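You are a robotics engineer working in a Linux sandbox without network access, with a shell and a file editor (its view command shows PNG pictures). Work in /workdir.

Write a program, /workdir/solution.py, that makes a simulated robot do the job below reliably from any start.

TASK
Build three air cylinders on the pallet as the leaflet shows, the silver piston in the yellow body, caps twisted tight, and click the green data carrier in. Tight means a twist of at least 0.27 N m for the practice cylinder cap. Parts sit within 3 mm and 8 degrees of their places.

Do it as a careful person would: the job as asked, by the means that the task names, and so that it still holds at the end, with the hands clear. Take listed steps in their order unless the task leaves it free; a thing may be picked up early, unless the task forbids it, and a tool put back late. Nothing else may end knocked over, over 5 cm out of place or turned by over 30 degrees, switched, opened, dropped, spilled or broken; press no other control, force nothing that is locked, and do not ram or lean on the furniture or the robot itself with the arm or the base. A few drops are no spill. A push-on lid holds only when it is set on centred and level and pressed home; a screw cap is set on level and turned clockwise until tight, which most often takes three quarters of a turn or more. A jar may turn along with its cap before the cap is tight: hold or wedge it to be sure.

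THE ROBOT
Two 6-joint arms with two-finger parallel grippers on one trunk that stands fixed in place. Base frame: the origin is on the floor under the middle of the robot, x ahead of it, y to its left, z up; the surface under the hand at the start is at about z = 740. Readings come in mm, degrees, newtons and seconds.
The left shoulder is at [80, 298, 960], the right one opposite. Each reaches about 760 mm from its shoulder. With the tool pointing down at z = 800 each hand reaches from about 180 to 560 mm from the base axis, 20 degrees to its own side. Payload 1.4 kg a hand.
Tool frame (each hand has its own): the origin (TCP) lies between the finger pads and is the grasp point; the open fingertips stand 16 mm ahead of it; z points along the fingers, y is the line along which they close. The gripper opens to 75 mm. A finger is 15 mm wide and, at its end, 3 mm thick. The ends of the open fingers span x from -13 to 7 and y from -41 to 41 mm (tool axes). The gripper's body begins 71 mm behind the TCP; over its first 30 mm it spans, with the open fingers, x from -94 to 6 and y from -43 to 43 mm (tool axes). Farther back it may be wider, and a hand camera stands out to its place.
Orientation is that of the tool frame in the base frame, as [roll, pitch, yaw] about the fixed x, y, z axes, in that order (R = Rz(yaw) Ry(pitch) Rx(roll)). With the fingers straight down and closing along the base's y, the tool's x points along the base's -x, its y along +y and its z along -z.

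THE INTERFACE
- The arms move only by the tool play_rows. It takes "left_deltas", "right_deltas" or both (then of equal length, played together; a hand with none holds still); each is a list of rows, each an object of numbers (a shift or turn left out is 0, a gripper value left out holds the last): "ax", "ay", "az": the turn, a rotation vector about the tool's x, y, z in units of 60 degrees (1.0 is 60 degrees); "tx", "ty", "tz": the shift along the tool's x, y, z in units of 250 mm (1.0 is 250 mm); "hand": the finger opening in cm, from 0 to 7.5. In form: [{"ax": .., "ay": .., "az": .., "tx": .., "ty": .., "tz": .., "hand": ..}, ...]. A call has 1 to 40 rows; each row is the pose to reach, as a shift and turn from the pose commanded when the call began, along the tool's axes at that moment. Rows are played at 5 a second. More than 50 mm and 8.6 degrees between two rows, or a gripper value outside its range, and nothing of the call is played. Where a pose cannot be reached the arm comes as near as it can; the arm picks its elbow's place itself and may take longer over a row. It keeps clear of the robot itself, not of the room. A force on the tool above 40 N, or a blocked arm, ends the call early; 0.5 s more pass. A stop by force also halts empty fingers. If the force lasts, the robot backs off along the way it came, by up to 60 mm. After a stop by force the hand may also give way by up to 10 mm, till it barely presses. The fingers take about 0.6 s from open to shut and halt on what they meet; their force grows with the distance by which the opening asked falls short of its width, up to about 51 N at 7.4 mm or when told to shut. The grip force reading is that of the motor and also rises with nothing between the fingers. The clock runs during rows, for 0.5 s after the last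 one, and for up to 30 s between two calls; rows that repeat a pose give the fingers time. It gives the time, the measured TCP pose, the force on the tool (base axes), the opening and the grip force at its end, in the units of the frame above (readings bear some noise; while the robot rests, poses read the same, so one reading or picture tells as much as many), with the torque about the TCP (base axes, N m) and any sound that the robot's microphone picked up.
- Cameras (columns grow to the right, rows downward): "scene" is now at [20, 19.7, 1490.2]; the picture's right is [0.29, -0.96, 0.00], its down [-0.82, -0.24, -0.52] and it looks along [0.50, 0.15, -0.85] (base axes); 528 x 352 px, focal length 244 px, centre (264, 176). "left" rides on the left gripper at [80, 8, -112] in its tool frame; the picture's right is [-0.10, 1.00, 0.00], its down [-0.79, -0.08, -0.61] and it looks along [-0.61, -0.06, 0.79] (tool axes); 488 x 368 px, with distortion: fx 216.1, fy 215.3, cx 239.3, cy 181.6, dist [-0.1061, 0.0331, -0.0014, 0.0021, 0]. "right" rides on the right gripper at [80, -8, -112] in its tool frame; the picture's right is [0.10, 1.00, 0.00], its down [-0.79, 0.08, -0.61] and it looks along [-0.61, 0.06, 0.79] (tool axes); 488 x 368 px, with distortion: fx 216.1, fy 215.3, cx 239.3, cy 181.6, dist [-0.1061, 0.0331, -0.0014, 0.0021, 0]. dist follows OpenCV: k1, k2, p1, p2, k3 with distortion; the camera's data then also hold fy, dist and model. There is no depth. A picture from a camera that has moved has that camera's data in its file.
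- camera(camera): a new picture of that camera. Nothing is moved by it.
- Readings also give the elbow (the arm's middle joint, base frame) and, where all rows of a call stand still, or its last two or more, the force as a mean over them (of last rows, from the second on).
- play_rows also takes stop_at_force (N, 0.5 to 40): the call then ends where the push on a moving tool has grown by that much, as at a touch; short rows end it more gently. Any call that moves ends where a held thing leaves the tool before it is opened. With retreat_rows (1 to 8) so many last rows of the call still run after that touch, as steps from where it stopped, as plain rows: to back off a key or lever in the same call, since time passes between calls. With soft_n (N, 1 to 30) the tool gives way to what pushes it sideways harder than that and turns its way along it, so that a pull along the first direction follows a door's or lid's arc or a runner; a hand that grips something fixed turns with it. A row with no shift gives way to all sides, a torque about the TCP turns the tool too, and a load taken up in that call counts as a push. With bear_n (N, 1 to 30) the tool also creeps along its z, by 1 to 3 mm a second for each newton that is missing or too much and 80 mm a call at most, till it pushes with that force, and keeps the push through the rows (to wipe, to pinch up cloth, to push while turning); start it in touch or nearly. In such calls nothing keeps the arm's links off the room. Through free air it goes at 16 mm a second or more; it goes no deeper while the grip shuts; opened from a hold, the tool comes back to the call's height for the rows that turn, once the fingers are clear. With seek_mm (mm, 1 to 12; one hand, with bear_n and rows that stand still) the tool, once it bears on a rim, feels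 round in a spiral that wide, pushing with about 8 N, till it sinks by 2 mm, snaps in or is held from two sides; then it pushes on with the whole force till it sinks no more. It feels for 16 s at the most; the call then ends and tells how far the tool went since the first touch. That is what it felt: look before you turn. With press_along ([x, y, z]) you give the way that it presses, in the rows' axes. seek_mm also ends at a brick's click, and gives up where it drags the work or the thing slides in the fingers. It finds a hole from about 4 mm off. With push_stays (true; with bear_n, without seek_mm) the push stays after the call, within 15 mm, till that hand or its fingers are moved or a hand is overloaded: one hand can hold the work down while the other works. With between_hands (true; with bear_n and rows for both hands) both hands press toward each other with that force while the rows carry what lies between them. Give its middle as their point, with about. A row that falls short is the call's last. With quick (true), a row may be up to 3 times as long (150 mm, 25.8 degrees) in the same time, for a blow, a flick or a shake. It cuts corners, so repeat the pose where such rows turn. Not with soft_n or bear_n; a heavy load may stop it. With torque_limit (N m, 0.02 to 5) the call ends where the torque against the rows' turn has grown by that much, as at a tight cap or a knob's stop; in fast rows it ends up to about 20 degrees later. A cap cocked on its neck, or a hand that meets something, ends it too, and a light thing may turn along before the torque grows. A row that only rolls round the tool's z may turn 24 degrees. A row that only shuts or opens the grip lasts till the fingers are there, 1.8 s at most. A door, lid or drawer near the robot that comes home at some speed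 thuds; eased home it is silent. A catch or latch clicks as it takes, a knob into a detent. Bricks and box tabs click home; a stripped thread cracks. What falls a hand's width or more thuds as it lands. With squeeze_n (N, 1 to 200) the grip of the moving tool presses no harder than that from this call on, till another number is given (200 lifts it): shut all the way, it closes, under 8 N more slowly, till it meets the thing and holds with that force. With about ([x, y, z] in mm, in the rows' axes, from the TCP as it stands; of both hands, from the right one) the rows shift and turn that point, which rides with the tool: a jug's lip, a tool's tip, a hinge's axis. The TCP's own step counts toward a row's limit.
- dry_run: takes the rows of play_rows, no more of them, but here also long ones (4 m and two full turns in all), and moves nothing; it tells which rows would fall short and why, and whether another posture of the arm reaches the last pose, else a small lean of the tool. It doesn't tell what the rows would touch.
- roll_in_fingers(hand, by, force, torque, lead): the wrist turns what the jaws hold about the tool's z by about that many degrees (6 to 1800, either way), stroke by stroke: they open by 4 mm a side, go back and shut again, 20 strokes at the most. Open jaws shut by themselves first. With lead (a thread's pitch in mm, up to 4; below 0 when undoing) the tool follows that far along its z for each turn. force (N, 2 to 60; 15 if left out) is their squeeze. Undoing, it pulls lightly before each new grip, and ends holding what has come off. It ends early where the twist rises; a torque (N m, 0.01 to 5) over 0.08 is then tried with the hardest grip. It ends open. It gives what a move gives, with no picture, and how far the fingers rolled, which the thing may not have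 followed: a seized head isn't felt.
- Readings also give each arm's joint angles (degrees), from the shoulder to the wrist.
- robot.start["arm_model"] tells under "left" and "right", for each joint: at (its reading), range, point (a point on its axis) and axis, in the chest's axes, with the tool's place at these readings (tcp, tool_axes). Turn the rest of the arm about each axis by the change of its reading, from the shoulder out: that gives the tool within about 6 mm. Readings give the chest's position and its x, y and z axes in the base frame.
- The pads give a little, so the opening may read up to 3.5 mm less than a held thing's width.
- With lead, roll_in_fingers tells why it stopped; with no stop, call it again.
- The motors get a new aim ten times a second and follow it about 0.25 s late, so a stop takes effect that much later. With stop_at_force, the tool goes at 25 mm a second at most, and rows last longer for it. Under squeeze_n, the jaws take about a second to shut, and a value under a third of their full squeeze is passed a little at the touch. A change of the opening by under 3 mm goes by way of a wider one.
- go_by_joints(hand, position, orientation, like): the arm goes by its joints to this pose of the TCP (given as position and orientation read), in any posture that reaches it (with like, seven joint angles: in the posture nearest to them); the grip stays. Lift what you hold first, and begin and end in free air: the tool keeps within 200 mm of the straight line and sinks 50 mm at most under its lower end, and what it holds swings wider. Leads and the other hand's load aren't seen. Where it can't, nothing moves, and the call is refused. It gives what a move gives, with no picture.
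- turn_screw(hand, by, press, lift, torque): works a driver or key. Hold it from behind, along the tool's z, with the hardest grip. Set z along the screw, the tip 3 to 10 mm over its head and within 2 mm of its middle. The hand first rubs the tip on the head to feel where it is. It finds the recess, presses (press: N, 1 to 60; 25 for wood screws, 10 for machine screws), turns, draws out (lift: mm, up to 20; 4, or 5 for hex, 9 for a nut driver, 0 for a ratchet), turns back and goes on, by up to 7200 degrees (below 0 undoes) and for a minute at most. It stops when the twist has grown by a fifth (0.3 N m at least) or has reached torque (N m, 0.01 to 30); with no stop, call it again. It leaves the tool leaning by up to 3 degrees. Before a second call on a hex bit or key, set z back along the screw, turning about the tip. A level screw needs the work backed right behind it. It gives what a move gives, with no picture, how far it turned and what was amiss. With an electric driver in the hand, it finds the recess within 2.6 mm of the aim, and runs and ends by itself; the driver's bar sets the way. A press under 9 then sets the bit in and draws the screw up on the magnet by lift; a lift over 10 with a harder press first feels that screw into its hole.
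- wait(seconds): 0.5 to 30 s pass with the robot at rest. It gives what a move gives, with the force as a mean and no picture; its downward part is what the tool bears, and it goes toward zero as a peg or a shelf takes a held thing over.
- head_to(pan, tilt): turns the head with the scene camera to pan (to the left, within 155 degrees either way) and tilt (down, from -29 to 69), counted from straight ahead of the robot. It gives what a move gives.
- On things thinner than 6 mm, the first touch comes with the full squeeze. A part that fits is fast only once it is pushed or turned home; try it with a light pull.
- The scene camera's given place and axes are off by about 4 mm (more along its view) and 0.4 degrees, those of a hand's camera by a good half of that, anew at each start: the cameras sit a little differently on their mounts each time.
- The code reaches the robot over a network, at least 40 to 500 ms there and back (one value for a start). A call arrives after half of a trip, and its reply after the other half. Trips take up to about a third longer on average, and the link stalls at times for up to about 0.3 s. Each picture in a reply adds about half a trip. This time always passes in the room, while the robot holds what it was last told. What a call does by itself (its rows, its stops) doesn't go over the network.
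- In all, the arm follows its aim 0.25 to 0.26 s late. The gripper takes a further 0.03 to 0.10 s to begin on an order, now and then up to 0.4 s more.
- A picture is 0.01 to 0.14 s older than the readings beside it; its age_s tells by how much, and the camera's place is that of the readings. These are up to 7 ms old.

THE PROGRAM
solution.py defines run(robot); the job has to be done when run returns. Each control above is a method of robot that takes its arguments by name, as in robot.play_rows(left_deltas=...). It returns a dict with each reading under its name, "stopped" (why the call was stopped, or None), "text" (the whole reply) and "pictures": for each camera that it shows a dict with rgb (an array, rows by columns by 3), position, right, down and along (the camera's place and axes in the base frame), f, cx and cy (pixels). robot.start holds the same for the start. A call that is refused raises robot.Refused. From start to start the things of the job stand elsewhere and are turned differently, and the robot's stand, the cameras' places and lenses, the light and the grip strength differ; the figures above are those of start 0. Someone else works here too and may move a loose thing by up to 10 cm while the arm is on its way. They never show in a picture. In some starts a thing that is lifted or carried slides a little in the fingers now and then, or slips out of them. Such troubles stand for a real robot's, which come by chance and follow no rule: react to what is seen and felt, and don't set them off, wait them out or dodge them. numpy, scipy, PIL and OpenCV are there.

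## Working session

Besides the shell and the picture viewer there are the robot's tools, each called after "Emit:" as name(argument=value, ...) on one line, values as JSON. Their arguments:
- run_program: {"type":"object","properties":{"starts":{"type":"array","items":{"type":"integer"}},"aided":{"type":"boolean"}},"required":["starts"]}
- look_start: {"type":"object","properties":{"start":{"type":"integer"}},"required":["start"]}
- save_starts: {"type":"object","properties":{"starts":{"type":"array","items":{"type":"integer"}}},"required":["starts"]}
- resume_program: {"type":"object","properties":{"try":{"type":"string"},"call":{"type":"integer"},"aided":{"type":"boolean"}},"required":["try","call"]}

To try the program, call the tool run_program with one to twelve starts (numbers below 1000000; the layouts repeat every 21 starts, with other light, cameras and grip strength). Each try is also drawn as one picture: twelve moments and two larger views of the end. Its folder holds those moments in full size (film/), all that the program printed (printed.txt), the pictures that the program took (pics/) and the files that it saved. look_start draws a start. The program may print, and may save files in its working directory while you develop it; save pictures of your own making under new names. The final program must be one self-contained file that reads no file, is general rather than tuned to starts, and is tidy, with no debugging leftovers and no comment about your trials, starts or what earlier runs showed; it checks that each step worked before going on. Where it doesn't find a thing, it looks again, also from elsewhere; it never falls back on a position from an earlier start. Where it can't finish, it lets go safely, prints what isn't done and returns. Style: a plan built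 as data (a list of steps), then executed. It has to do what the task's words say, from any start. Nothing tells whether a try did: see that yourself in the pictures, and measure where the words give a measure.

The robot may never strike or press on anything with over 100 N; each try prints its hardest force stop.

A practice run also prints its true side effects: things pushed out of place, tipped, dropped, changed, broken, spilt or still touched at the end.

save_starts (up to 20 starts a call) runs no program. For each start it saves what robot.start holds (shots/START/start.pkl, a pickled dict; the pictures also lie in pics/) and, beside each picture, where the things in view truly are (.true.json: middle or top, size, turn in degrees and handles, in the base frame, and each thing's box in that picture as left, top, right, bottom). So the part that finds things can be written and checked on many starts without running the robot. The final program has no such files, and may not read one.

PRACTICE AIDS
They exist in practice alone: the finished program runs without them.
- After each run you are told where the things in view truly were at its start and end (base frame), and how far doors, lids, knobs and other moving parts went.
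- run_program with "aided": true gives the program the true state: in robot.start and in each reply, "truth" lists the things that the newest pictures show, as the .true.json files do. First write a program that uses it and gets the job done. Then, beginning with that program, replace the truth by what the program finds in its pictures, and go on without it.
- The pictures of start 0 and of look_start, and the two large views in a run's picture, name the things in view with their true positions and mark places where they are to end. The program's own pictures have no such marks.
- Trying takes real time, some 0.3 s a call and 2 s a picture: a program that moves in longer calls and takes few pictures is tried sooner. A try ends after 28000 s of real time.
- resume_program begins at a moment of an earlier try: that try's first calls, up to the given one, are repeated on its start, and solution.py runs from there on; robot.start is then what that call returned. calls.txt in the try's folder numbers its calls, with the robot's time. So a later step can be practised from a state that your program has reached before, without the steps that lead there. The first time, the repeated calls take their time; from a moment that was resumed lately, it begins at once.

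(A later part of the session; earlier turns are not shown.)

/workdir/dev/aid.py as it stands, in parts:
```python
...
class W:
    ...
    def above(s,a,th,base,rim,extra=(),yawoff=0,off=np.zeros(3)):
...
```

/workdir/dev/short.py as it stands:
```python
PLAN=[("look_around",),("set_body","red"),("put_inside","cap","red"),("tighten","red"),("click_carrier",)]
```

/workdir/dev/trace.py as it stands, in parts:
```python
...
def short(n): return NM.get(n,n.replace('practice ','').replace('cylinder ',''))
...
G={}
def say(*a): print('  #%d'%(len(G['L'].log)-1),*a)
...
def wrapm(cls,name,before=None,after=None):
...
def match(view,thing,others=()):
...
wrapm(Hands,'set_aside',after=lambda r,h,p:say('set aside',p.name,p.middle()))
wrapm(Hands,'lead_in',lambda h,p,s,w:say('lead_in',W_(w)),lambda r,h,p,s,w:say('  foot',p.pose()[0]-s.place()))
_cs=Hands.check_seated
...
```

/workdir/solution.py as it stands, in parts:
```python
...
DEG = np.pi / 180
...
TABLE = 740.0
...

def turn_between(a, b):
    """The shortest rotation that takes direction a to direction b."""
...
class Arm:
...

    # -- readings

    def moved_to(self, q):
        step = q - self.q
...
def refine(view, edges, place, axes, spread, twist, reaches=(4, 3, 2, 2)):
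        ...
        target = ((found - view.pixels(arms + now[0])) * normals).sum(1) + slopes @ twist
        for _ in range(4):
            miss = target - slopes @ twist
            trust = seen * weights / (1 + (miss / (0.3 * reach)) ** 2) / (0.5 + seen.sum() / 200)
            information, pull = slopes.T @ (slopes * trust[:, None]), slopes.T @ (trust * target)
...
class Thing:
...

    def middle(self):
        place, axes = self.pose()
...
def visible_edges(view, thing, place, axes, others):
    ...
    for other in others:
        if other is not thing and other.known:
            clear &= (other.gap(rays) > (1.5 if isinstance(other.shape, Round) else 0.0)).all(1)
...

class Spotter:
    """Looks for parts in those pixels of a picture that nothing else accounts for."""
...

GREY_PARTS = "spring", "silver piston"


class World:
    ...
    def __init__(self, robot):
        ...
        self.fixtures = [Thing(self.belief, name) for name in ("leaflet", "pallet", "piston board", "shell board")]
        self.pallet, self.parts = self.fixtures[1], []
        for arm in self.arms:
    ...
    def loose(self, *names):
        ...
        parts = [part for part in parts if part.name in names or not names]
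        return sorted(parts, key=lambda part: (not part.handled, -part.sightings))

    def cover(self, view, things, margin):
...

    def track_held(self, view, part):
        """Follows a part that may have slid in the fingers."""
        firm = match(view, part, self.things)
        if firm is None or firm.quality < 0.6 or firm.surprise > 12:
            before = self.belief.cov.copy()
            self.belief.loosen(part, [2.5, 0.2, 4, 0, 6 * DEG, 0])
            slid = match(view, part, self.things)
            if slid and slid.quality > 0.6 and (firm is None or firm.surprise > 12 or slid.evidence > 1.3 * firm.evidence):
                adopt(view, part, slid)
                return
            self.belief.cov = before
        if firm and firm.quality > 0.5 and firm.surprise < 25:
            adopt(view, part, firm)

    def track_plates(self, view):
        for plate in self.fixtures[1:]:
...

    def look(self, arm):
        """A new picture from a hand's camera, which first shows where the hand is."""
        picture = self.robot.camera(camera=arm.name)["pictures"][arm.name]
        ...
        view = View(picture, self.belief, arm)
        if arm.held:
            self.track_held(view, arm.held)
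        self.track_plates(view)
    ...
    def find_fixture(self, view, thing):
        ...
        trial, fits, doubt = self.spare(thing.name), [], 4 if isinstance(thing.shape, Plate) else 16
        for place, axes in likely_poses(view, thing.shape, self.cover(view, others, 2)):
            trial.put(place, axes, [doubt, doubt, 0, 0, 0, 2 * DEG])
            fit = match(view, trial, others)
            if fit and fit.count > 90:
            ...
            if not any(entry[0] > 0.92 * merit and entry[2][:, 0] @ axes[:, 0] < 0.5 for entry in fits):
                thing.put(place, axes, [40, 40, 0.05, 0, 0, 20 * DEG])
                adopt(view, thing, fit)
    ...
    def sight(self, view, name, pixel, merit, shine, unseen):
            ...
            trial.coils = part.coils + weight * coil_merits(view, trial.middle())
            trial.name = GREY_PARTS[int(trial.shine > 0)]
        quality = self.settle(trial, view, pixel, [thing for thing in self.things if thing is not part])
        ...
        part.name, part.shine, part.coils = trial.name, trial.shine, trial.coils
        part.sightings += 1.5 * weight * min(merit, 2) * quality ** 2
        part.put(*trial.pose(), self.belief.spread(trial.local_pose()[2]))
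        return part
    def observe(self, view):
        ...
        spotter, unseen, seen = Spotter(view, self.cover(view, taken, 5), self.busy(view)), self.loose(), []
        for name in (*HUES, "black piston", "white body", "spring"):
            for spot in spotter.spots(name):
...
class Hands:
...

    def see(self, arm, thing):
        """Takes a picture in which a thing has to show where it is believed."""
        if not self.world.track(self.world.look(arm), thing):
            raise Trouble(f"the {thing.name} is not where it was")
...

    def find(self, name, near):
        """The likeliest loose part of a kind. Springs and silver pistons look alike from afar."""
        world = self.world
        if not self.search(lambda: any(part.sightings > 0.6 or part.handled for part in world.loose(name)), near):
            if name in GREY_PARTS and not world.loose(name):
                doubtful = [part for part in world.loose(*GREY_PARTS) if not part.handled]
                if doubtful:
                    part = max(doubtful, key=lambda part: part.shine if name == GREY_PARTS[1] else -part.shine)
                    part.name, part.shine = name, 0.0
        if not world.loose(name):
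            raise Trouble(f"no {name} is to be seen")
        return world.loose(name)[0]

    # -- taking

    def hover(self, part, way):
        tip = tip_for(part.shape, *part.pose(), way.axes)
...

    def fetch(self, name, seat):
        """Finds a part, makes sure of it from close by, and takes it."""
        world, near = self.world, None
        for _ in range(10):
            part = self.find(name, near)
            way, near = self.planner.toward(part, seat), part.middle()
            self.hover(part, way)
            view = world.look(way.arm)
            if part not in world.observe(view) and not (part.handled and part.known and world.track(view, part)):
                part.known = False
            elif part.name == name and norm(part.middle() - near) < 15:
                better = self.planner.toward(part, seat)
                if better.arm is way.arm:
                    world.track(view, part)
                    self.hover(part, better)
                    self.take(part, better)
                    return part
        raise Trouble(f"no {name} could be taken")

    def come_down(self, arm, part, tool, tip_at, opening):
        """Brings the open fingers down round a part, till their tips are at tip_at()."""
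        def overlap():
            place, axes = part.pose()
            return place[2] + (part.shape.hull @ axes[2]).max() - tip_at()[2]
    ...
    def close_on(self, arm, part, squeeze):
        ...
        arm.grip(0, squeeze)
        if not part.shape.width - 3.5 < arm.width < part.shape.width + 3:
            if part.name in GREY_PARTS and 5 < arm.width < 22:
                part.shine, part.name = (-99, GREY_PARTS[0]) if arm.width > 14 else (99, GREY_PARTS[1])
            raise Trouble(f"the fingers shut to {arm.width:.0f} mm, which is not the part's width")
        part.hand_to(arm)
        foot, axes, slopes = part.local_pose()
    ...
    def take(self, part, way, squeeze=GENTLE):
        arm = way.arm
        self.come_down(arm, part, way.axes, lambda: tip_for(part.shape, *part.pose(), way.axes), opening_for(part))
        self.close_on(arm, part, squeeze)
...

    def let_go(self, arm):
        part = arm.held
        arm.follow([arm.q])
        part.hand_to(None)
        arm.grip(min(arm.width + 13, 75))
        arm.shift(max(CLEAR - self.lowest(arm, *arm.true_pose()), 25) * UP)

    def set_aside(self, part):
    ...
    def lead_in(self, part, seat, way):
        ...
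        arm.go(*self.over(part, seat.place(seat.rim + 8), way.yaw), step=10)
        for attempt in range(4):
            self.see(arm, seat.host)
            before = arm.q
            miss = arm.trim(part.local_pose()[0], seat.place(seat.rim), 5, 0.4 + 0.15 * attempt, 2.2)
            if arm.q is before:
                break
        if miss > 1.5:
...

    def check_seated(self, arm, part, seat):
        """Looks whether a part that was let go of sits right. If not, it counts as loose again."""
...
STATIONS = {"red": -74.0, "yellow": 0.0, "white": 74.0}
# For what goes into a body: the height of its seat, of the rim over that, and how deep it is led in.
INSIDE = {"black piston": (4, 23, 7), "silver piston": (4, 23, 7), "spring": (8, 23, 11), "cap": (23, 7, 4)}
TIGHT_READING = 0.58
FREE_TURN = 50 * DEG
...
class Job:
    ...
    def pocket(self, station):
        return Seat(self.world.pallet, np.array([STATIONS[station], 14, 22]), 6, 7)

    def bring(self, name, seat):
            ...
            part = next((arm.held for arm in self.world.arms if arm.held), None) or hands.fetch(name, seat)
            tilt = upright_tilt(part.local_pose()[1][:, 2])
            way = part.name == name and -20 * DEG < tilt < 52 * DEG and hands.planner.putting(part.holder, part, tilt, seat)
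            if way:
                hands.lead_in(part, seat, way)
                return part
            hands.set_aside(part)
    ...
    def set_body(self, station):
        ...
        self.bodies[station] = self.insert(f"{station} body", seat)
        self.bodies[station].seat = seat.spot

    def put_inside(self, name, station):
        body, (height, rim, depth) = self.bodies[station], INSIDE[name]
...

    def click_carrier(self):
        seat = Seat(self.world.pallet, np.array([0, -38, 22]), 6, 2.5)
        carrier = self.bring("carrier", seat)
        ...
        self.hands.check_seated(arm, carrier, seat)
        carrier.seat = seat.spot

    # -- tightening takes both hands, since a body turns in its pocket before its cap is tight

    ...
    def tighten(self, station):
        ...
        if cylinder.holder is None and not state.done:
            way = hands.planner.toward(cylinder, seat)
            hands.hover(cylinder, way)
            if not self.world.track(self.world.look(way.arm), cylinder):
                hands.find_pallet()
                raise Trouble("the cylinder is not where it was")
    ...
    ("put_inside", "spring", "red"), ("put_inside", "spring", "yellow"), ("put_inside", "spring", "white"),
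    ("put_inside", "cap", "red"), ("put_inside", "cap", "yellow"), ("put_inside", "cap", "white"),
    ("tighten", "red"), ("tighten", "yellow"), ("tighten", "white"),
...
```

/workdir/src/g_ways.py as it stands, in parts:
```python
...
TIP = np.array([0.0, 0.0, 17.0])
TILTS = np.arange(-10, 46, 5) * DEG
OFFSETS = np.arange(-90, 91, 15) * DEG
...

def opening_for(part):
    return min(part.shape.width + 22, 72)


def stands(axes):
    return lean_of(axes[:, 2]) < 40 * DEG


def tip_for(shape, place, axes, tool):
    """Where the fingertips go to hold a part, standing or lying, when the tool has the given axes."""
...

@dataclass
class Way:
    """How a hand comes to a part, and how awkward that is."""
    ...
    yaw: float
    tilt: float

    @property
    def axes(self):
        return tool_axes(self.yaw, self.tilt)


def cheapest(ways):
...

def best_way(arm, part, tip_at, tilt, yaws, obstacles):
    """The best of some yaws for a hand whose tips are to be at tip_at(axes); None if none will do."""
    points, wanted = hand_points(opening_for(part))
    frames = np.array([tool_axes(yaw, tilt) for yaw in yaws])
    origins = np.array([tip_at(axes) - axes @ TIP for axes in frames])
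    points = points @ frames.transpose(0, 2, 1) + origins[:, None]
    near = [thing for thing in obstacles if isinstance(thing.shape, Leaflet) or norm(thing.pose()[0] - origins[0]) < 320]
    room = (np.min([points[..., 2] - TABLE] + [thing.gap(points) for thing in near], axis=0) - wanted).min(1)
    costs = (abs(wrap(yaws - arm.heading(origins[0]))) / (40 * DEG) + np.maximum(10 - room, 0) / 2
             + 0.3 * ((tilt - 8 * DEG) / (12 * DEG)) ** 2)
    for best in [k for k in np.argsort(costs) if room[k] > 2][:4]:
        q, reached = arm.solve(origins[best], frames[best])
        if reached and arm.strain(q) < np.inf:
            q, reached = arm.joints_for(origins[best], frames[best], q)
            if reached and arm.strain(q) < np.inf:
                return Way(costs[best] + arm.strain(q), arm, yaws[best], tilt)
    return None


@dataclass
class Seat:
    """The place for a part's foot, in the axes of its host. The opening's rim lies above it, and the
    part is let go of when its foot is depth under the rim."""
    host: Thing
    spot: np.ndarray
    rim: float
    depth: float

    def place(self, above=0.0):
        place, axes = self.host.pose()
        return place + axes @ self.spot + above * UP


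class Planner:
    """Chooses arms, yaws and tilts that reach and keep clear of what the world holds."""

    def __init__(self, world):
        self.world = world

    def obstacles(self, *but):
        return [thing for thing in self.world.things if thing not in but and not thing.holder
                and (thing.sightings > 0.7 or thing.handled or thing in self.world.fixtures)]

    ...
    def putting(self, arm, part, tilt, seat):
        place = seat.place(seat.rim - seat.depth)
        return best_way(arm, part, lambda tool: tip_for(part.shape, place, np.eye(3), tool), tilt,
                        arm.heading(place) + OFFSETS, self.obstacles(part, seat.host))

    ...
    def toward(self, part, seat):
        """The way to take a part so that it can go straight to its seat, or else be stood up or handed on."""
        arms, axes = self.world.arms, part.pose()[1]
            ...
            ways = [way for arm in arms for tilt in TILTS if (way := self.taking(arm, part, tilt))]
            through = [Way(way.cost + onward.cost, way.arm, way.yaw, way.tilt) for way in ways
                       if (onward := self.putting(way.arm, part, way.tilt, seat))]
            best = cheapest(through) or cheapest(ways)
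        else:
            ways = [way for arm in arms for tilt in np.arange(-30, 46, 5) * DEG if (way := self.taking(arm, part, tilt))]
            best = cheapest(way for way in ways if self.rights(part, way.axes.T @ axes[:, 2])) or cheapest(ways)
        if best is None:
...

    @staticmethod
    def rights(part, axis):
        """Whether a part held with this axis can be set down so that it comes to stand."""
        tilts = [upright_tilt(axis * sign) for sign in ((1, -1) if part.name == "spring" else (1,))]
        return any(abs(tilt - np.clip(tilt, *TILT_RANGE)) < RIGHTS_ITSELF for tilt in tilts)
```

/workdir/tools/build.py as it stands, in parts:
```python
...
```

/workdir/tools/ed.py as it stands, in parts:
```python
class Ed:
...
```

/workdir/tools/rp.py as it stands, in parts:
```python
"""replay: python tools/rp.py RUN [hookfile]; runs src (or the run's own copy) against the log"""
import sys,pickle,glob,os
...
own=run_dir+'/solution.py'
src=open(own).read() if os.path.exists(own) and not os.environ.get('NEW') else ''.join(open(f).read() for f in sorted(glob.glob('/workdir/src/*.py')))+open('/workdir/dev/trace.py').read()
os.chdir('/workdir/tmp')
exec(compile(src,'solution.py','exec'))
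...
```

View /workdir/tmp/a.png

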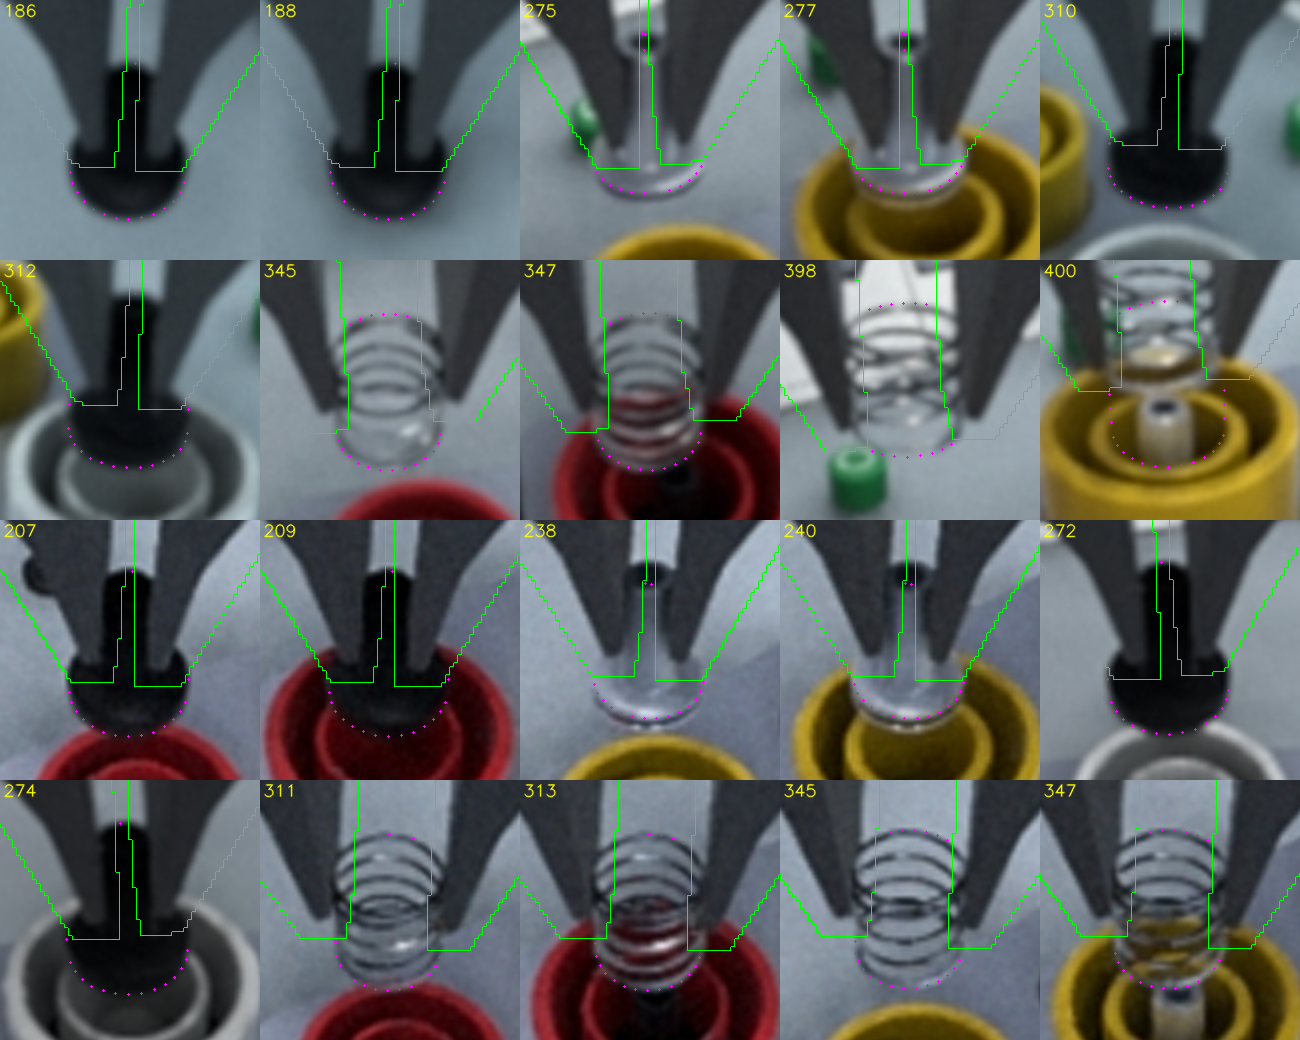

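```bash
cd /workdir; cat > tmp/e.py <<'E'
import sys; sys.path.insert(0,'tools')
from ed import Ed
# ---- arm
e=Ed('b_')
e.rep('''    # -- readings

''','''    def doubt(self, share):
        """Takes back a share of what was learnt about the arm's errors."""
        self.belief.loosen((self.name, "joints"), JOINT_DOUBT.ravel(), share)
        self.belief.loosen((self.name, "build"), BUILD_DOUBT, share)

    # -- readings

''').save()
# ---- things
e=Ed('d_')
e.rep('''    def middle(self):''','''    @property
    def sure(self):
        return self.handled or self.sightings > 1.2 or not isinstance(self.shape, Round)

    def middle(self):''')
e.rep("if other is not thing and other.known:","if other is not thing and other.known and other.sure:")
e.save()
# ---- world
e=Ed('f_')
e.rep('''GREY_PARTS = "spring", "silver piston"
''','''GREY_PARTS = "spring", "silver piston"
KIT = {"red body": 1, "yellow body": 1, "carrier": 1, "cap": 3, "black piston": 2, "white body": 1, "spring": 3, "silver piston": 1}
''')
e.rep("self.pallet, self.parts = self.fixtures[1], []","self.pallet, self.parts, self.left, self.letdowns = self.fixtures[1], [], dict(KIT), []")
e.rep('''        return sorted(parts, key=lambda part: (not part.handled, -part.sightings))
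''','''        return sorted(parts, key=lambda part: (self.failures(part), not part.handled, -part.sightings))

    def failures(self, part):
        """How often it has failed to take such a part from where this one is."""
        return sum(name == part.name and norm(place - part.middle()) < 20 for name, place in self.letdowns)

    def use_up(self, name):
        self.left[name] -= 1
        for part in self.loose(name) if self.left[name] == 0 else ():
            part.name, part.known = "spring", name == "silver piston"
''')
e.between('    def track_held','    def track_plates','''    def track_held(self, view, part):
        """Follows a part that may have slid in the fingers, most likely downward."""
        firm = match(view, part, self.things)
        if firm is None or firm.quality < 0.6 or firm.surprise > 12:
            before, down = self.belief.cov.copy(), np.r_[part.holder.true_pose()[1][2], 0, 0, 0]
            self.belief.loosen(part, np.diag([1.2, 0.2, 1.2, 0, 4 * DEG, 0]) ** 2 + 16 * np.outer(down, down))
            slid = match(view, part, self.things)
            if slid and slid.quality > 0.65 and slid.surprise < 12 and (not firm or firm.surprise > 12 or slid.evidence > 1.4 * firm.evidence):
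                adopt(view, part, slid)
                return
            self.belief.cov = before
        if firm and firm.quality > 0.55 and firm.surprise < 12:
            adopt(view, part, firm)

''')
e.rep('''    def look(self, arm):
        """A new picture from a hand's camera, which first shows where the hand is."""''','''    def look(self, arm, at_load=True):
        """A new picture from a hand's camera, which first shows where the hand and its load are."""''')
e.rep("        if arm.held:\n            self.track_held","        if arm.held and at_load:\n            self.track_held")
e.rep('''        for place, axes in likely_poses(view, thing.shape, self.cover(view, others, 2)):
''','''        for place, axes in likely_poses(view, thing.shape, self.cover(view, others, 2)):
            axes = facing_caps(view, thing.shape, place, axes)
''')
e.rep('''                thing.put(place, axes, [40''','''                if thing.known and view.arm:
                    view.arm.doubt(0.02)
                thing.put(place, axes, [40''')
e.rep("trial.name = GREY_PARTS[int(trial.shine > 0)]",'trial.name = GREY_PARTS[int(trial.shine > 0 and self.left["silver piston"] > 0)]')
e.rep("        part.sightings += 1.5 * weight * min(merit, 2) * quality ** 2\n",
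      '        part.sightings += 1.5 * weight * min(merit, 2) * quality ** 2 * (1 if name == "spring" or stands(trial.axes) else 0.4)\n')
e.between('        for name in (*HUES, "black piston"',None,'''        for name in (name for name, count in self.left.items() if count and name != "silver piston"):
            for spot in spotter.spots(name):
                part = self.sight(view, name, *spot, unseen)
                if part:
                    seen.append(part)
                    unseen = [other for other in unseen if other is not part]
                    spotter.account_for(widened(outline(view, part), 5))
        blind = view.hidden + self.cover(view, taken + seen, 0)
        for part in unseen:
            mask, weight = outline(view, part), (250 / norm(part.middle() - view.pose()[0])) ** 2
            twins = [other for other in seen if norm(part.middle() - other.middle()) < 0.8 * (part.shape.radius + other.shape.radius)]
            if any(other.name == part.name or other.sightings > part.sightings for other in twins):
                part.known = False
            elif mask.any() and weight > 0.4:
                self.belief.loosen(part, [1, 1, 0, 0, 0, 0])
                if part.sure and self.track(view, part, 0.6):
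                    seen.append(part)
                elif blind[mask > 0].mean() < 0.1:
                    part.sightings = min(part.sightings, 2.5) - 1.2 * weight
                    part.known = part.sightings > 0
        return seen

    def start_afresh(self):
        """Forgets the loose things and much of what was learnt about the arms."""
        for thing in self.loose() + self.fixtures:
            thing.known = False
        for arm in self.arms:
            arm.doubt(0.3)
''')
e.save()
e=Ed('e_')
e.rep('''class Spotter:''','''def facing_caps(view, shape, place, axes):
    """A board's axes or their reverse, whichever has more caps on the pegs; caps look like pockets from above."""
    def caps_on(frame):
        flanges = np.array([np.r_[peg, PEG_TOP + 8] for peg in getattr(shape, "pegs", ())]).reshape(-1, 3) + [0, 13, 0]
        return len(flanges) and (sample(view.image, view.project(flanges @ frame.T + place)) @ BLUE > 0.3).sum()
    return max(axes, axes @ rot(UP * np.pi), key=caps_on)


class Spotter:''').save()
# ---- ways
e=Ed('g_')
e.rep("TILTS = np.arange(-10, 46, 5) * DEG","TILTS = np.arange(-10, 51, 5) * DEG")
e.rep('''def opening_for(part):
    return min(part.shape.width + 22, 72)


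def stands(axes):
    return lean_of(axes[:, 2]) < 40 * DEG


''','')
e.rep('''    tilt: float

''','''    tilt: float
    opening: float

''')
e.between('def best_way','@dataclass\nclass Seat','''def best_way(arm, part, tip_at, tilt, yaws, obstacles):
    """The best of some yaws for a hand whose tips are to be at tip_at(axes); None if none will do.
    The fingers open less where there is little room."""
    frames = np.array([tool_axes(yaw, tilt) for yaw in yaws])
    origins = np.array([tip_at(axes) - axes @ TIP for axes in frames])
    near = [thing for thing in obstacles if isinstance(thing.shape, Leaflet) or norm(thing.pose()[0] - origins[0]) < 320]
    for spare, least, extra in ((22, 2, 0), (11, -1, 6)):
        points, wanted = hand_points(part.shape.width + spare)
        points = points @ frames.transpose(0, 2, 1) + origins[:, None]
        room = (np.min([points[..., 2] - TABLE] + [thing.gap(points) for thing in near], axis=0) - wanted).min(1)
        costs = (abs(wrap(yaws - arm.heading(origins[0]))) / (40 * DEG) + np.maximum(10 - room, 0) / 2
                 + 0.3 * ((tilt - 8 * DEG) / (12 * DEG)) ** 2 + 0.5 * arm.parked + extra)
        for best in [k for k in np.argsort(costs) if room[k] > least][:5]:
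            q, reached = arm.solve(origins[best], frames[best])
            if reached and arm.strain(q) < np.inf:
                q, reached = arm.joints_for(origins[best], frames[best], q)
                if reached and arm.strain(q) < np.inf:
                    return Way(costs[best] + arm.strain(q), arm, yaws[best], tilt, part.shape.width + spare)
    return None


''')
e.between('class Seat','    def place','''class Seat:
    """The place for a part's foot, in the axes of its host, with the opening's rim above it. The part is aimed
    from a height over the rim and let go of at a depth under it. It leans as it goes in: its low edge enters
    first, and the rim then guides the rest."""
    host: Thing
    spot: np.ndarray
    rim: float
    height: float
    depth: float
    lean: float

    def outward(self, arm):
        return unit((self.place() - arm.points[0]) * [1, 1, 0])

    def axis(self, arm):
        return UP * np.cos(self.lean) - self.outward(arm) * np.sin(self.lean)

''')
e.rep("(thing.sightings > 0.7 or thing.handled or thing in self.world.fixtures)]","(thing.sure or thing.sightings > 0.7)]")
e.rep('''        return best_way(arm, part, lambda tool: tip_for(part.shape, place, np.eye(3), tool), tilt,
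''','''        return best_way(arm, part, lambda tool: tip_for(part.shape, place, np.eye(3), tool), tilt + seat.lean,
''')
e.rep("Way(way.cost + onward.cost, way.arm, way.yaw, way.tilt)","replace(way, cost=way.cost + 0.7 * onward.cost)")
e.between('            best = cheapest(through)','    @staticmethod\n    def rights','''            return cheapest(through) or cheapest(ways)
        ways = [way for arm in arms for tilt in np.arange(-30, 46, 5) * DEG if (way := self.taking(arm, part, tilt))]
        return cheapest(way for way in ways if self.rights(part, way.axes.T @ axes[:, 2])) or cheapest(ways)

''')
e.rep('''        else:
            ways = [way for arm in arms for tilt in np.arange(-30''','XXX',0) if False else None
e.rep('''"""The way to take a part so that it can go straight to its seat, or else be stood up or handed on."""''',
      '''"""The way to take a part so that it can go straight to its seat, or else be stood up or handed on; or None."""''')
e.save()
e=Ed('a_')
e.rep('''def turn_between(a, b):''','''def stands(axes):
    return lean_of(axes[:, 2]) < 40 * DEG


def turn_between(a, b):''').save()
# ---- skills
e=Ed('h_')
e.rep('''    def see(self, arm, thing):
        """Takes a picture in which a thing has to show where it is believed."""
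        if not self.world.track(self.world.look(arm), thing):''','''    def see(self, arm, thing, at_load=True):
        """Takes a picture in which a thing has to show where it is believed."""
        if not self.world.track(self.world.look(arm, at_load), thing):''')
e.between('    def find(self','    # -- taking','''    def find(self, name, near):
        """The likeliest loose part of a kind. Springs and silver pistons look alike from afar."""
        def untried(*names):
            return [part for part in world.loose(*names) if (part.sightings > 0.6 or part.handled) and not world.failures(part)]

        world = self.world
        if not self.search(lambda: untried(name), near) and name in GREY_PARTS:
            sign = 1 if name == "silver piston" else -1
            part = max((part for part in untried(*GREY_PARTS) if not part.handled), key=lambda part: sign * part.shine, default=None)
            if part:
                part.name, part.shine = name, sign * 99
        if not world.loose(name):
            raise Trouble(f"no {name} is to be seen")
        return (untried(name) or world.loose(name))[0]

''')
e.between('    def fetch(self','    def come_down','''    def fetch(self, name, seat):
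        """Finds a part, makes sure of it from close by, and takes it."""
        world, near = self.world, None
        for _ in range(6):
            part = self.find(name, near)
            way, near = self.planner.toward(part, seat), part.middle()
            if way is None:
                world.letdowns.append((name, near))
                continue
            self.hover(part, way)
            view = world.look(way.arm)
            if part not in world.observe(view):
                part.known = False
            elif part.name == name and norm(part.middle() - near) < 15:
                better = self.planner.toward(part, seat)
                if better and better.arm is way.arm:
                    world.track(view, part)
                    self.hover(part, better)
                    self.take(part, better)
                    return part
        raise Trouble(f"no {name} could be taken")

''')
e.rep('''        if not part.shape.width - 3.5 < arm.width < part.shape.width + 3:
            if part.name in GREY_PARTS and 5 < arm.width < 22:
                part.shine, part.name = (-99, GREY_PARTS[0]) if arm.width > 14 else (99, GREY_PARTS[1])
''','''        if not part.shape.width - 3.5 < arm.width < part.shape.width + 3:
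            self.world.letdowns.append((part.name, part.middle()))
            if part.name in GREY_PARTS and 5 < arm.width < 22:
                part.handled, part.shine, part.name = (True, -99, GREY_PARTS[0]) if arm.width > 14 else (True, 99, GREY_PARTS[1])
''')
e.rep("way.axes), opening_for(part))","way.axes), way.opening)")
e.rep('''    def let_go(self, arm):
        part = arm.held
        arm.follow([arm.q])
        part.hand_to(None)
        arm.grip(min(arm.width + 13, 75))
        arm.shift(max(CLEAR - self.lowest(arm, *arm.true_pose()), 25) * UP)
''','''    @staticmethod
    def open_on(arm):
        """Takes the push off the fingers and opens them a little."""
        arm.follow([arm.q])
        if arm.held:
            arm.held.hand_to(None)
        arm.grip(min(arm.width + 13, 75))

    def withdraw(self, arm):
        arm.shift(max(CLEAR - self.lowest(arm, *arm.true_pose()), 25) * UP)

    def let_go(self, arm):
        self.open_on(arm)
        self.withdraw(arm)
''')
e.between('    @staticmethod\n    def over','    def check_seated','''    @staticmethod
    def over(part, target, yaw, axis=UP):
        """The tool's pose at which a held part has its foot at a target and points along an axis."""
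        foot, axes, _ = part.local_pose()
        tool = tool_axes(yaw, 0)
        tool = turn_between(UP, axis) @ turn_between(tool @ axes[:, 2], UP) @ tool
        return target - tool @ foot, tool

    def way_to(self, part, seat):
        """The way in which the hand that holds a part brings it to a seat, or None."""
        tilt = upright_tilt(part.local_pose()[1][:, 2])
        return self.planner.putting(part.holder, part, tilt, seat) if -20 * DEG < tilt < 55 * DEG else None

    def carry_to(self, part, seat):
        """Brings a held part high over its seat, which may have been moved. Returns the hand's yaw."""
        arm, world = part.holder, self.world
        for _ in range(4):
            way, target = self.way_to(part, seat), seat.place(seat.rim + 40)
            if way is None:
                raise Trouble("the seat is out of this hand's reach")
            self.travel(arm, *self.over(part, target, way.yaw, seat.axis(arm)))
            if not world.track(world.look(arm), seat.host):
                self.find_pallet()
            elif norm((seat.place() - target)[:2]) < 12:
                return way.yaw
        raise Trouble(f"the {seat.host.name} does not show")

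    def lead_in(self, part, seat):
        """Lowers a held part's foot into the opening. Deep in a bore, the height reached tells whether it is in."""
        arm, yaw, slim = part.holder, self.carry_to(part, seat), part.shape.radius < 12
        for shift in (3, 7, -1):
            def target():
                return seat.place(seat.rim) + shift * seat.lean * seat.outward(arm)
            arm.go(*self.over(part, target() + (seat.height + 2) * UP, yaw, seat.axis(arm)), step=10)
            for attempt in range(4):
                self.see(arm, seat.host, at_load=not slim)
                before = arm.q
                miss = arm.trim(part.local_pose()[0], target(), seat.height, 0.45 + 0.15 * attempt, 2.2)
                if arm.q is before:
                    break
            if miss > 1.5:
                raise Trouble(f"the {part.name} does not come over its seat")
            arm.sink(part.local_pose()[0], (part.pose()[0] - target())[2] + seat.depth, load=np.zeros(6))
            if seat.rim < 10 or (target() - part.pose()[0])[2] > 4.5:
                return

    def feel_over(self, arm, part, seat):
        """Shuts the fingers just over a body. A part that sticks out is pinched upright, from changing sides,
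        till it drops in."""
        def tip():
            return seat.host.pose()[0] + (seat.host.shape.top + 6 + 6 * norm(tool[:2, 2])) * UP

        tool = arm.true_pose(arm.q)[1]
        for turn in np.array([45, -45, 0, 45, -45, 0]) * DEG:
            arm.go(tip() - tool @ TIP, tool, 45, step=10)
            arm.trim(TIP, tip(), 0, 1.5, 1.5)
            arm.grip(0, 6)
            empty = arm.width < 3
            arm.grip(60)
            self.withdraw(arm)
            if empty:
                return
            yaws = arm.heading(tip()) + turn * np.array([1, 0.7, 0.4])
            way = cheapest(best_way(arm, part, lambda _: tip(), tilt, yaws[k:k + 1], self.planner.obstacles(part, seat.host))
                           for k in range(3) for tilt in TILTS[4::2])
            tool = way.axes if way else tool
            self.travel(arm, tip() + 25 * UP - tool @ TIP, tool)
        raise Trouble(f"the {part.name} sticks out of the {seat.host.name}")

''')
e.save()
# ---- job
e=Ed('i_')
e.between('# For what goes into a body','TIGHT_READING','''# For what goes into a body: its seat's level, and the rim, height, depth and lean of that seat.
INSIDE = {"black piston": (4, 23, 7, 10, 12 * DEG), "silver piston": (4, 23, 7, 10, 12 * DEG),
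          "spring": (8, 19, 10, 9.5, 9 * DEG), "cap": (23, 7, 6, 4, 4 * DEG)}
''')
e.rep("14, 22]), 6, 7)","14, 22]), 6, 6, 7, 4 * DEG)").rep("-38, 22]), 6, 2.5)","-38, 22]), 6, 5, 2.5, 0.0)")
e.rep('''            tilt = upright_tilt(part.local_pose()[1][:, 2])
            way = part.name == name and -20 * DEG < tilt < 52 * DEG and hands.planner.putting(part.holder, part, tilt, seat)
            if way:
                hands.lead_in(part, seat, way)
''','''            if part.name == name and hands.way_to(part, seat):
                hands.lead_in(part, seat)
''')
e.rep('''        self.bodies[station].seat = seat.spot
''','''        self.bodies[station].seat = seat.spot
        self.world.use_up(f"{station} body")
''')
e.between('    def put_inside','    def click_carrier','''    def inside(self, name, station):
        level, *entry = INSIDE[name]
        return Seat(self.bodies[station], level * UP, *entry)

    def drop_in(self, name, station):
        seat = self.inside(name, station)
        part = self.bring(name, seat)
        arm = part.holder
        self.hands.open_on(arm)
        self.hands.forget(part)
        self.hands.feel_over(arm, part, seat)
        self.world.use_up(name)
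        self.world.look(arm)

    def set_cap(self, station):
        self.hands.forget(self.insert("cap", self.inside("cap", station)))
        self.world.use_up("cap")
        self.bodies[station].name = f"{station} cylinder"

''')
e.rep("        carrier.seat = seat.spot\n",'        carrier.seat = seat.spot\n        self.world.use_up("carrier")\n')
e.rep('''            way = hands.planner.toward(cylinder, seat)
''','''            way = hands.planner.toward(cylinder, seat)
            if way is None:
                raise Trouble("no hand can take the cylinder")
''')
e.rep('''    ("put_inside", "cap", "red"), ("put_inside", "cap", "yellow"), ("put_inside", "cap", "white"),''','''    ("set_cap", "red"), ("set_cap", "yellow"), ("set_cap", "white"),''')
e.rep('"put_inside"','"drop_in"',0)
e.rep('''        for _ in range(4):
            try:
''','''        for attempt in range(4):
            try:
                if attempt == 2:
                    job.world.start_afresh()
                    job.look_around()
''')
e.save()
# ---- trace
e=Ed('dev/trace.py')
e.rep("G={}\n","G={}\n_print=print\nTF=open('trace.txt','w')\ndef print(*a,**k):\n    if k: return _print(*a,**k)\n    _print(*a,file=TF,flush=True)\n    if not str(a[0]).lstrip().startswith('#') or 'REPLAY' in globals(): _print(*a)\n")
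e.between("wrapm(Hands,'lead_in'","_cs=",'''wrapm(Hands,'carry_to',after=lambda r,h,p,s:say('carry_to',p.holder.name,'yaw %.0f tilt %.0f'%(r/DEG,upright_tilt(p.local_pose()[1][:,2])/DEG)))
wrapm(Hands,'lead_in',lambda h,p,s:G.update(seat=s),lambda r,h,p,s:G.update(seat=None))
def sk0(a,*r,**k):
    if G.get('seat') and a.held: G['from']=a.held.pose()[0]-G['seat'].place(G['seat'].rim)
def sk1(r,a,*x,**k):
    if G.get('seat') and a.held:
        s=G['seat']; o=s.outward(a); F=np.array([o,np.cross(UP,o),UP]); d=a.dip(a.held.local_pose()[0])[1]
        say('  sink',a.held.name,'at rim',(F@(G['from']+d*G['from'][2]))[:2],'from %.1f to'%G['from'][2],F@(a.held.pose()[0]-s.place(s.rim)))
wrapm(Arm,'sink',sk0,sk1)
wrapm(Arm,'grip',after=lambda r,a,o,s=200:say('  pinch',a.width) if s==6 else 0)
''')
e.save()
open('dev/short.py','w').write('PLAN=[s for s in PLAN if s[0] not in ("tighten","click_carrier")]\n')
e=Ed('tools/rp.py').rep("os.chdir('/workdir/tmp')","os.chdir('/workdir/tmp'); REPLAY=1").save()
E
python tmp/e.py && python tools/build.py trace && python -m pyflakes solution.py 2>/dev/null | head; sed -n '/def toward/,/def rights/p' src/g_ways.py
cat > tmp/h5.py <<'E'
R.stop=53
go()
E
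export OPENBLAS_NUM_THREADS=1; (NEW=1 python tools/rp.py 031_start72 tmp/h5.py > tmp/o1.txt 2>&1 &  NEW=1 python tools/rp.py 031_start75 tmp/h5.py > tmp/o2.txt 2>&1; wait); cat tmp/o1.txt tmp/o2.txt
```

```text
    def toward(self, part, seat):
        """The way to take a part so that it can go straight to its seat, or else be stood up or handed on; or None."""
        arms, axes = self.world.arms, part.pose()[1]
        if stands(axes):
            ways = [way for arm in arms for tilt in TILTS if (way := self.taking(arm, part, tilt))]
            through = [replace(way, cost=way.cost + 0.7 * onward.cost) for way in ways
                       if (onward := self.putting(way.arm, part, way.tilt, seat))]
            return cheapest(through) or cheapest(ways)
        ways = [way for arm in arms for tilt in np.arange(-30, 46, 5) * DEG if (way := self.taking(arm, part, tilt))]
        return cheapest(way for way in ways if self.rights(part, way.axes.T @ axes[:, 2])) or cheapest(ways)

    @staticmethod
    def rights(part, axis):
#0 look_around cpu 1
  #4 find_fixture pallet True [410.3  74.2 740. ]
  #4 find_fixture piston board True [ 499.7 -151.5  740. ]
  #4 find_fixture shell board True [513.2 337.8 740. ]
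  #16 find_fixture pallet True [423.4  76.7 740. ]
  #53 survey [('cap', (564, 405), 7.8), ('cap', (564, 329), 7.6), ('yellow body', (384, 234), 6.7), ('black piston', (416, -267), 6.0), ('cap', (564, 252), 5.7), ('carrier', (395, -72), 5.6), ('spring', (615, -193), 5.0), ('black piston', (616, -57), 5.0), ('spring', (580, -281), 4.1), ('spring', (382, -33), 3.8), ('white body', (601, 162), 2.7), ('red body', (654, 331), 2.5), ('silver piston', (635, -156), 2.1)]
#53 set_body red cpu 30
replay ends at 54
#0 look_around cpu 1
  #4 find_fixture pallet True [545.  139.7 740. ]
  #4 find_fixture piston board True [ 549.2 -105.   740. ]
  #4 find_fixture shell board True [531.5 379.6 740. ]
  #28 NOT tracked cap  none true [584.0, 380.0] z[762.0, 774.0] tilt 0 yaw -91.0 est-true [-2.8 -1.3  0. ]
  #53 survey [('cap', (581, 379), 7.4), ('black piston', (416, -70), 7.0), ('black piston', (514, -223), 6.4), ('yellow body', (409, 222), 6.4), ('cap', (580, 303), 5.0), ('cap', (583, 455), 4.9), ('red body', (425, 355), 4.8), ('spring', (419, -123), 2.9), ('silver piston', (438, -182), 2.9), ('spring', (428, 118), 2.7), ('white body', (577, 538), 2.4), ('spring', (645, 37), 1.9, 'LYING'), ('carrier', (632, -149), 1.2), ('carrier', (646, -141), 0.7)]
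#53 set_body red cpu 25
replay ends at 54
```

```bash
cd /workdir; cat > tmp/h5.py <<'E'
def m_(view,thing,others=()):
    f=_m(view,thing,others)
    if isinstance(thing.shape,Plate) and thing in W.get('w').fixtures and R.i>4: _print('   ',R.i,thing.name,fit_(),thing.pose()[0])
    return f
W={}
wrapm(World,'look',lambda w,*a:W.update(w=w)); wrapm(World,'observe',lambda w,*a:W.update(w=w))
_m=match; match=m_
R.stop=25
go()
E
export OPENBLAS_NUM_THREADS=1; NEW=1 python tools/rp.py 031_start72 tmp/h5.py
```

```text
#0 look_around cpu 1
  #4 find_fixture pallet True [410.3  74.2 740. ]
  #4 find_fixture piston board True [ 499.7 -151.5  740. ]
  #4 find_fixture shell board True [513.2 337.8 740. ]
    7 pallet none [411.4  74.9 740. ]
    7 shell board q0.68 n177 s3 [-14.9 -13.9 -13.5] [513.2 337.8 740. ]
    10 pallet q0.81 n207 s4 [3.  3.6 1.5] [411.8  72.  740. ]
    10 shell board q0.74 n165 s5 [-1.5  4.3  2.5] [514.6 333.4 740. ]
    13 pallet q0.82 n161 s5 [-3.5 -1.2 -0.7] [415.4  69.5 740. ]
    13 shell board q0.77 n153 s9 [-0.7  2.3  3.6] [517.6 332.5 740. ]
    16 pallet q0.86 n197 s40 [ 9.1 -2.3 -0.1] [417.6  68.8 740. ]
  #16 find_fixture pallet True [423.4  76.7 740. ]
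    16 piston board q0.42 n15 s8 [10.8 -0.3  1.4] [ 506.3 -155.8  740. ]
    16 shell board q0.77 n121 s11 [ 8.8 -0.6 -4.4] [520.2 330.7 740. ]
    19 pallet q0.83 n88 s2 [-1.9  1.3  2.8] [418.3  69.6 740. ]
    19 piston board q0.79 n200 s1 [-0.7 -0.2  0.1] [ 506.4 -155.8  740. ]
    19 shell board none [520.7 330.7 740. ]
    22 pallet q0.78 n78 s3 [-1.6  1.  -1.4] [418.5  69.6 740. ]
    22 piston board q0.87 n28 s2 [-0.6 -0.6 -0.8] [ 506.9 -156.3  740. ]
    22 shell board q0.52 n34 s3 [0.9 1.6 0.5] [520.7 330.7 740. ]
    25 pallet none [418.4  69.5 740. ]
    25 shell board q0.56 n31 s3 [-1.   0.7  1.4] [520.7 330.7 740. ]
replay ends at 26
```

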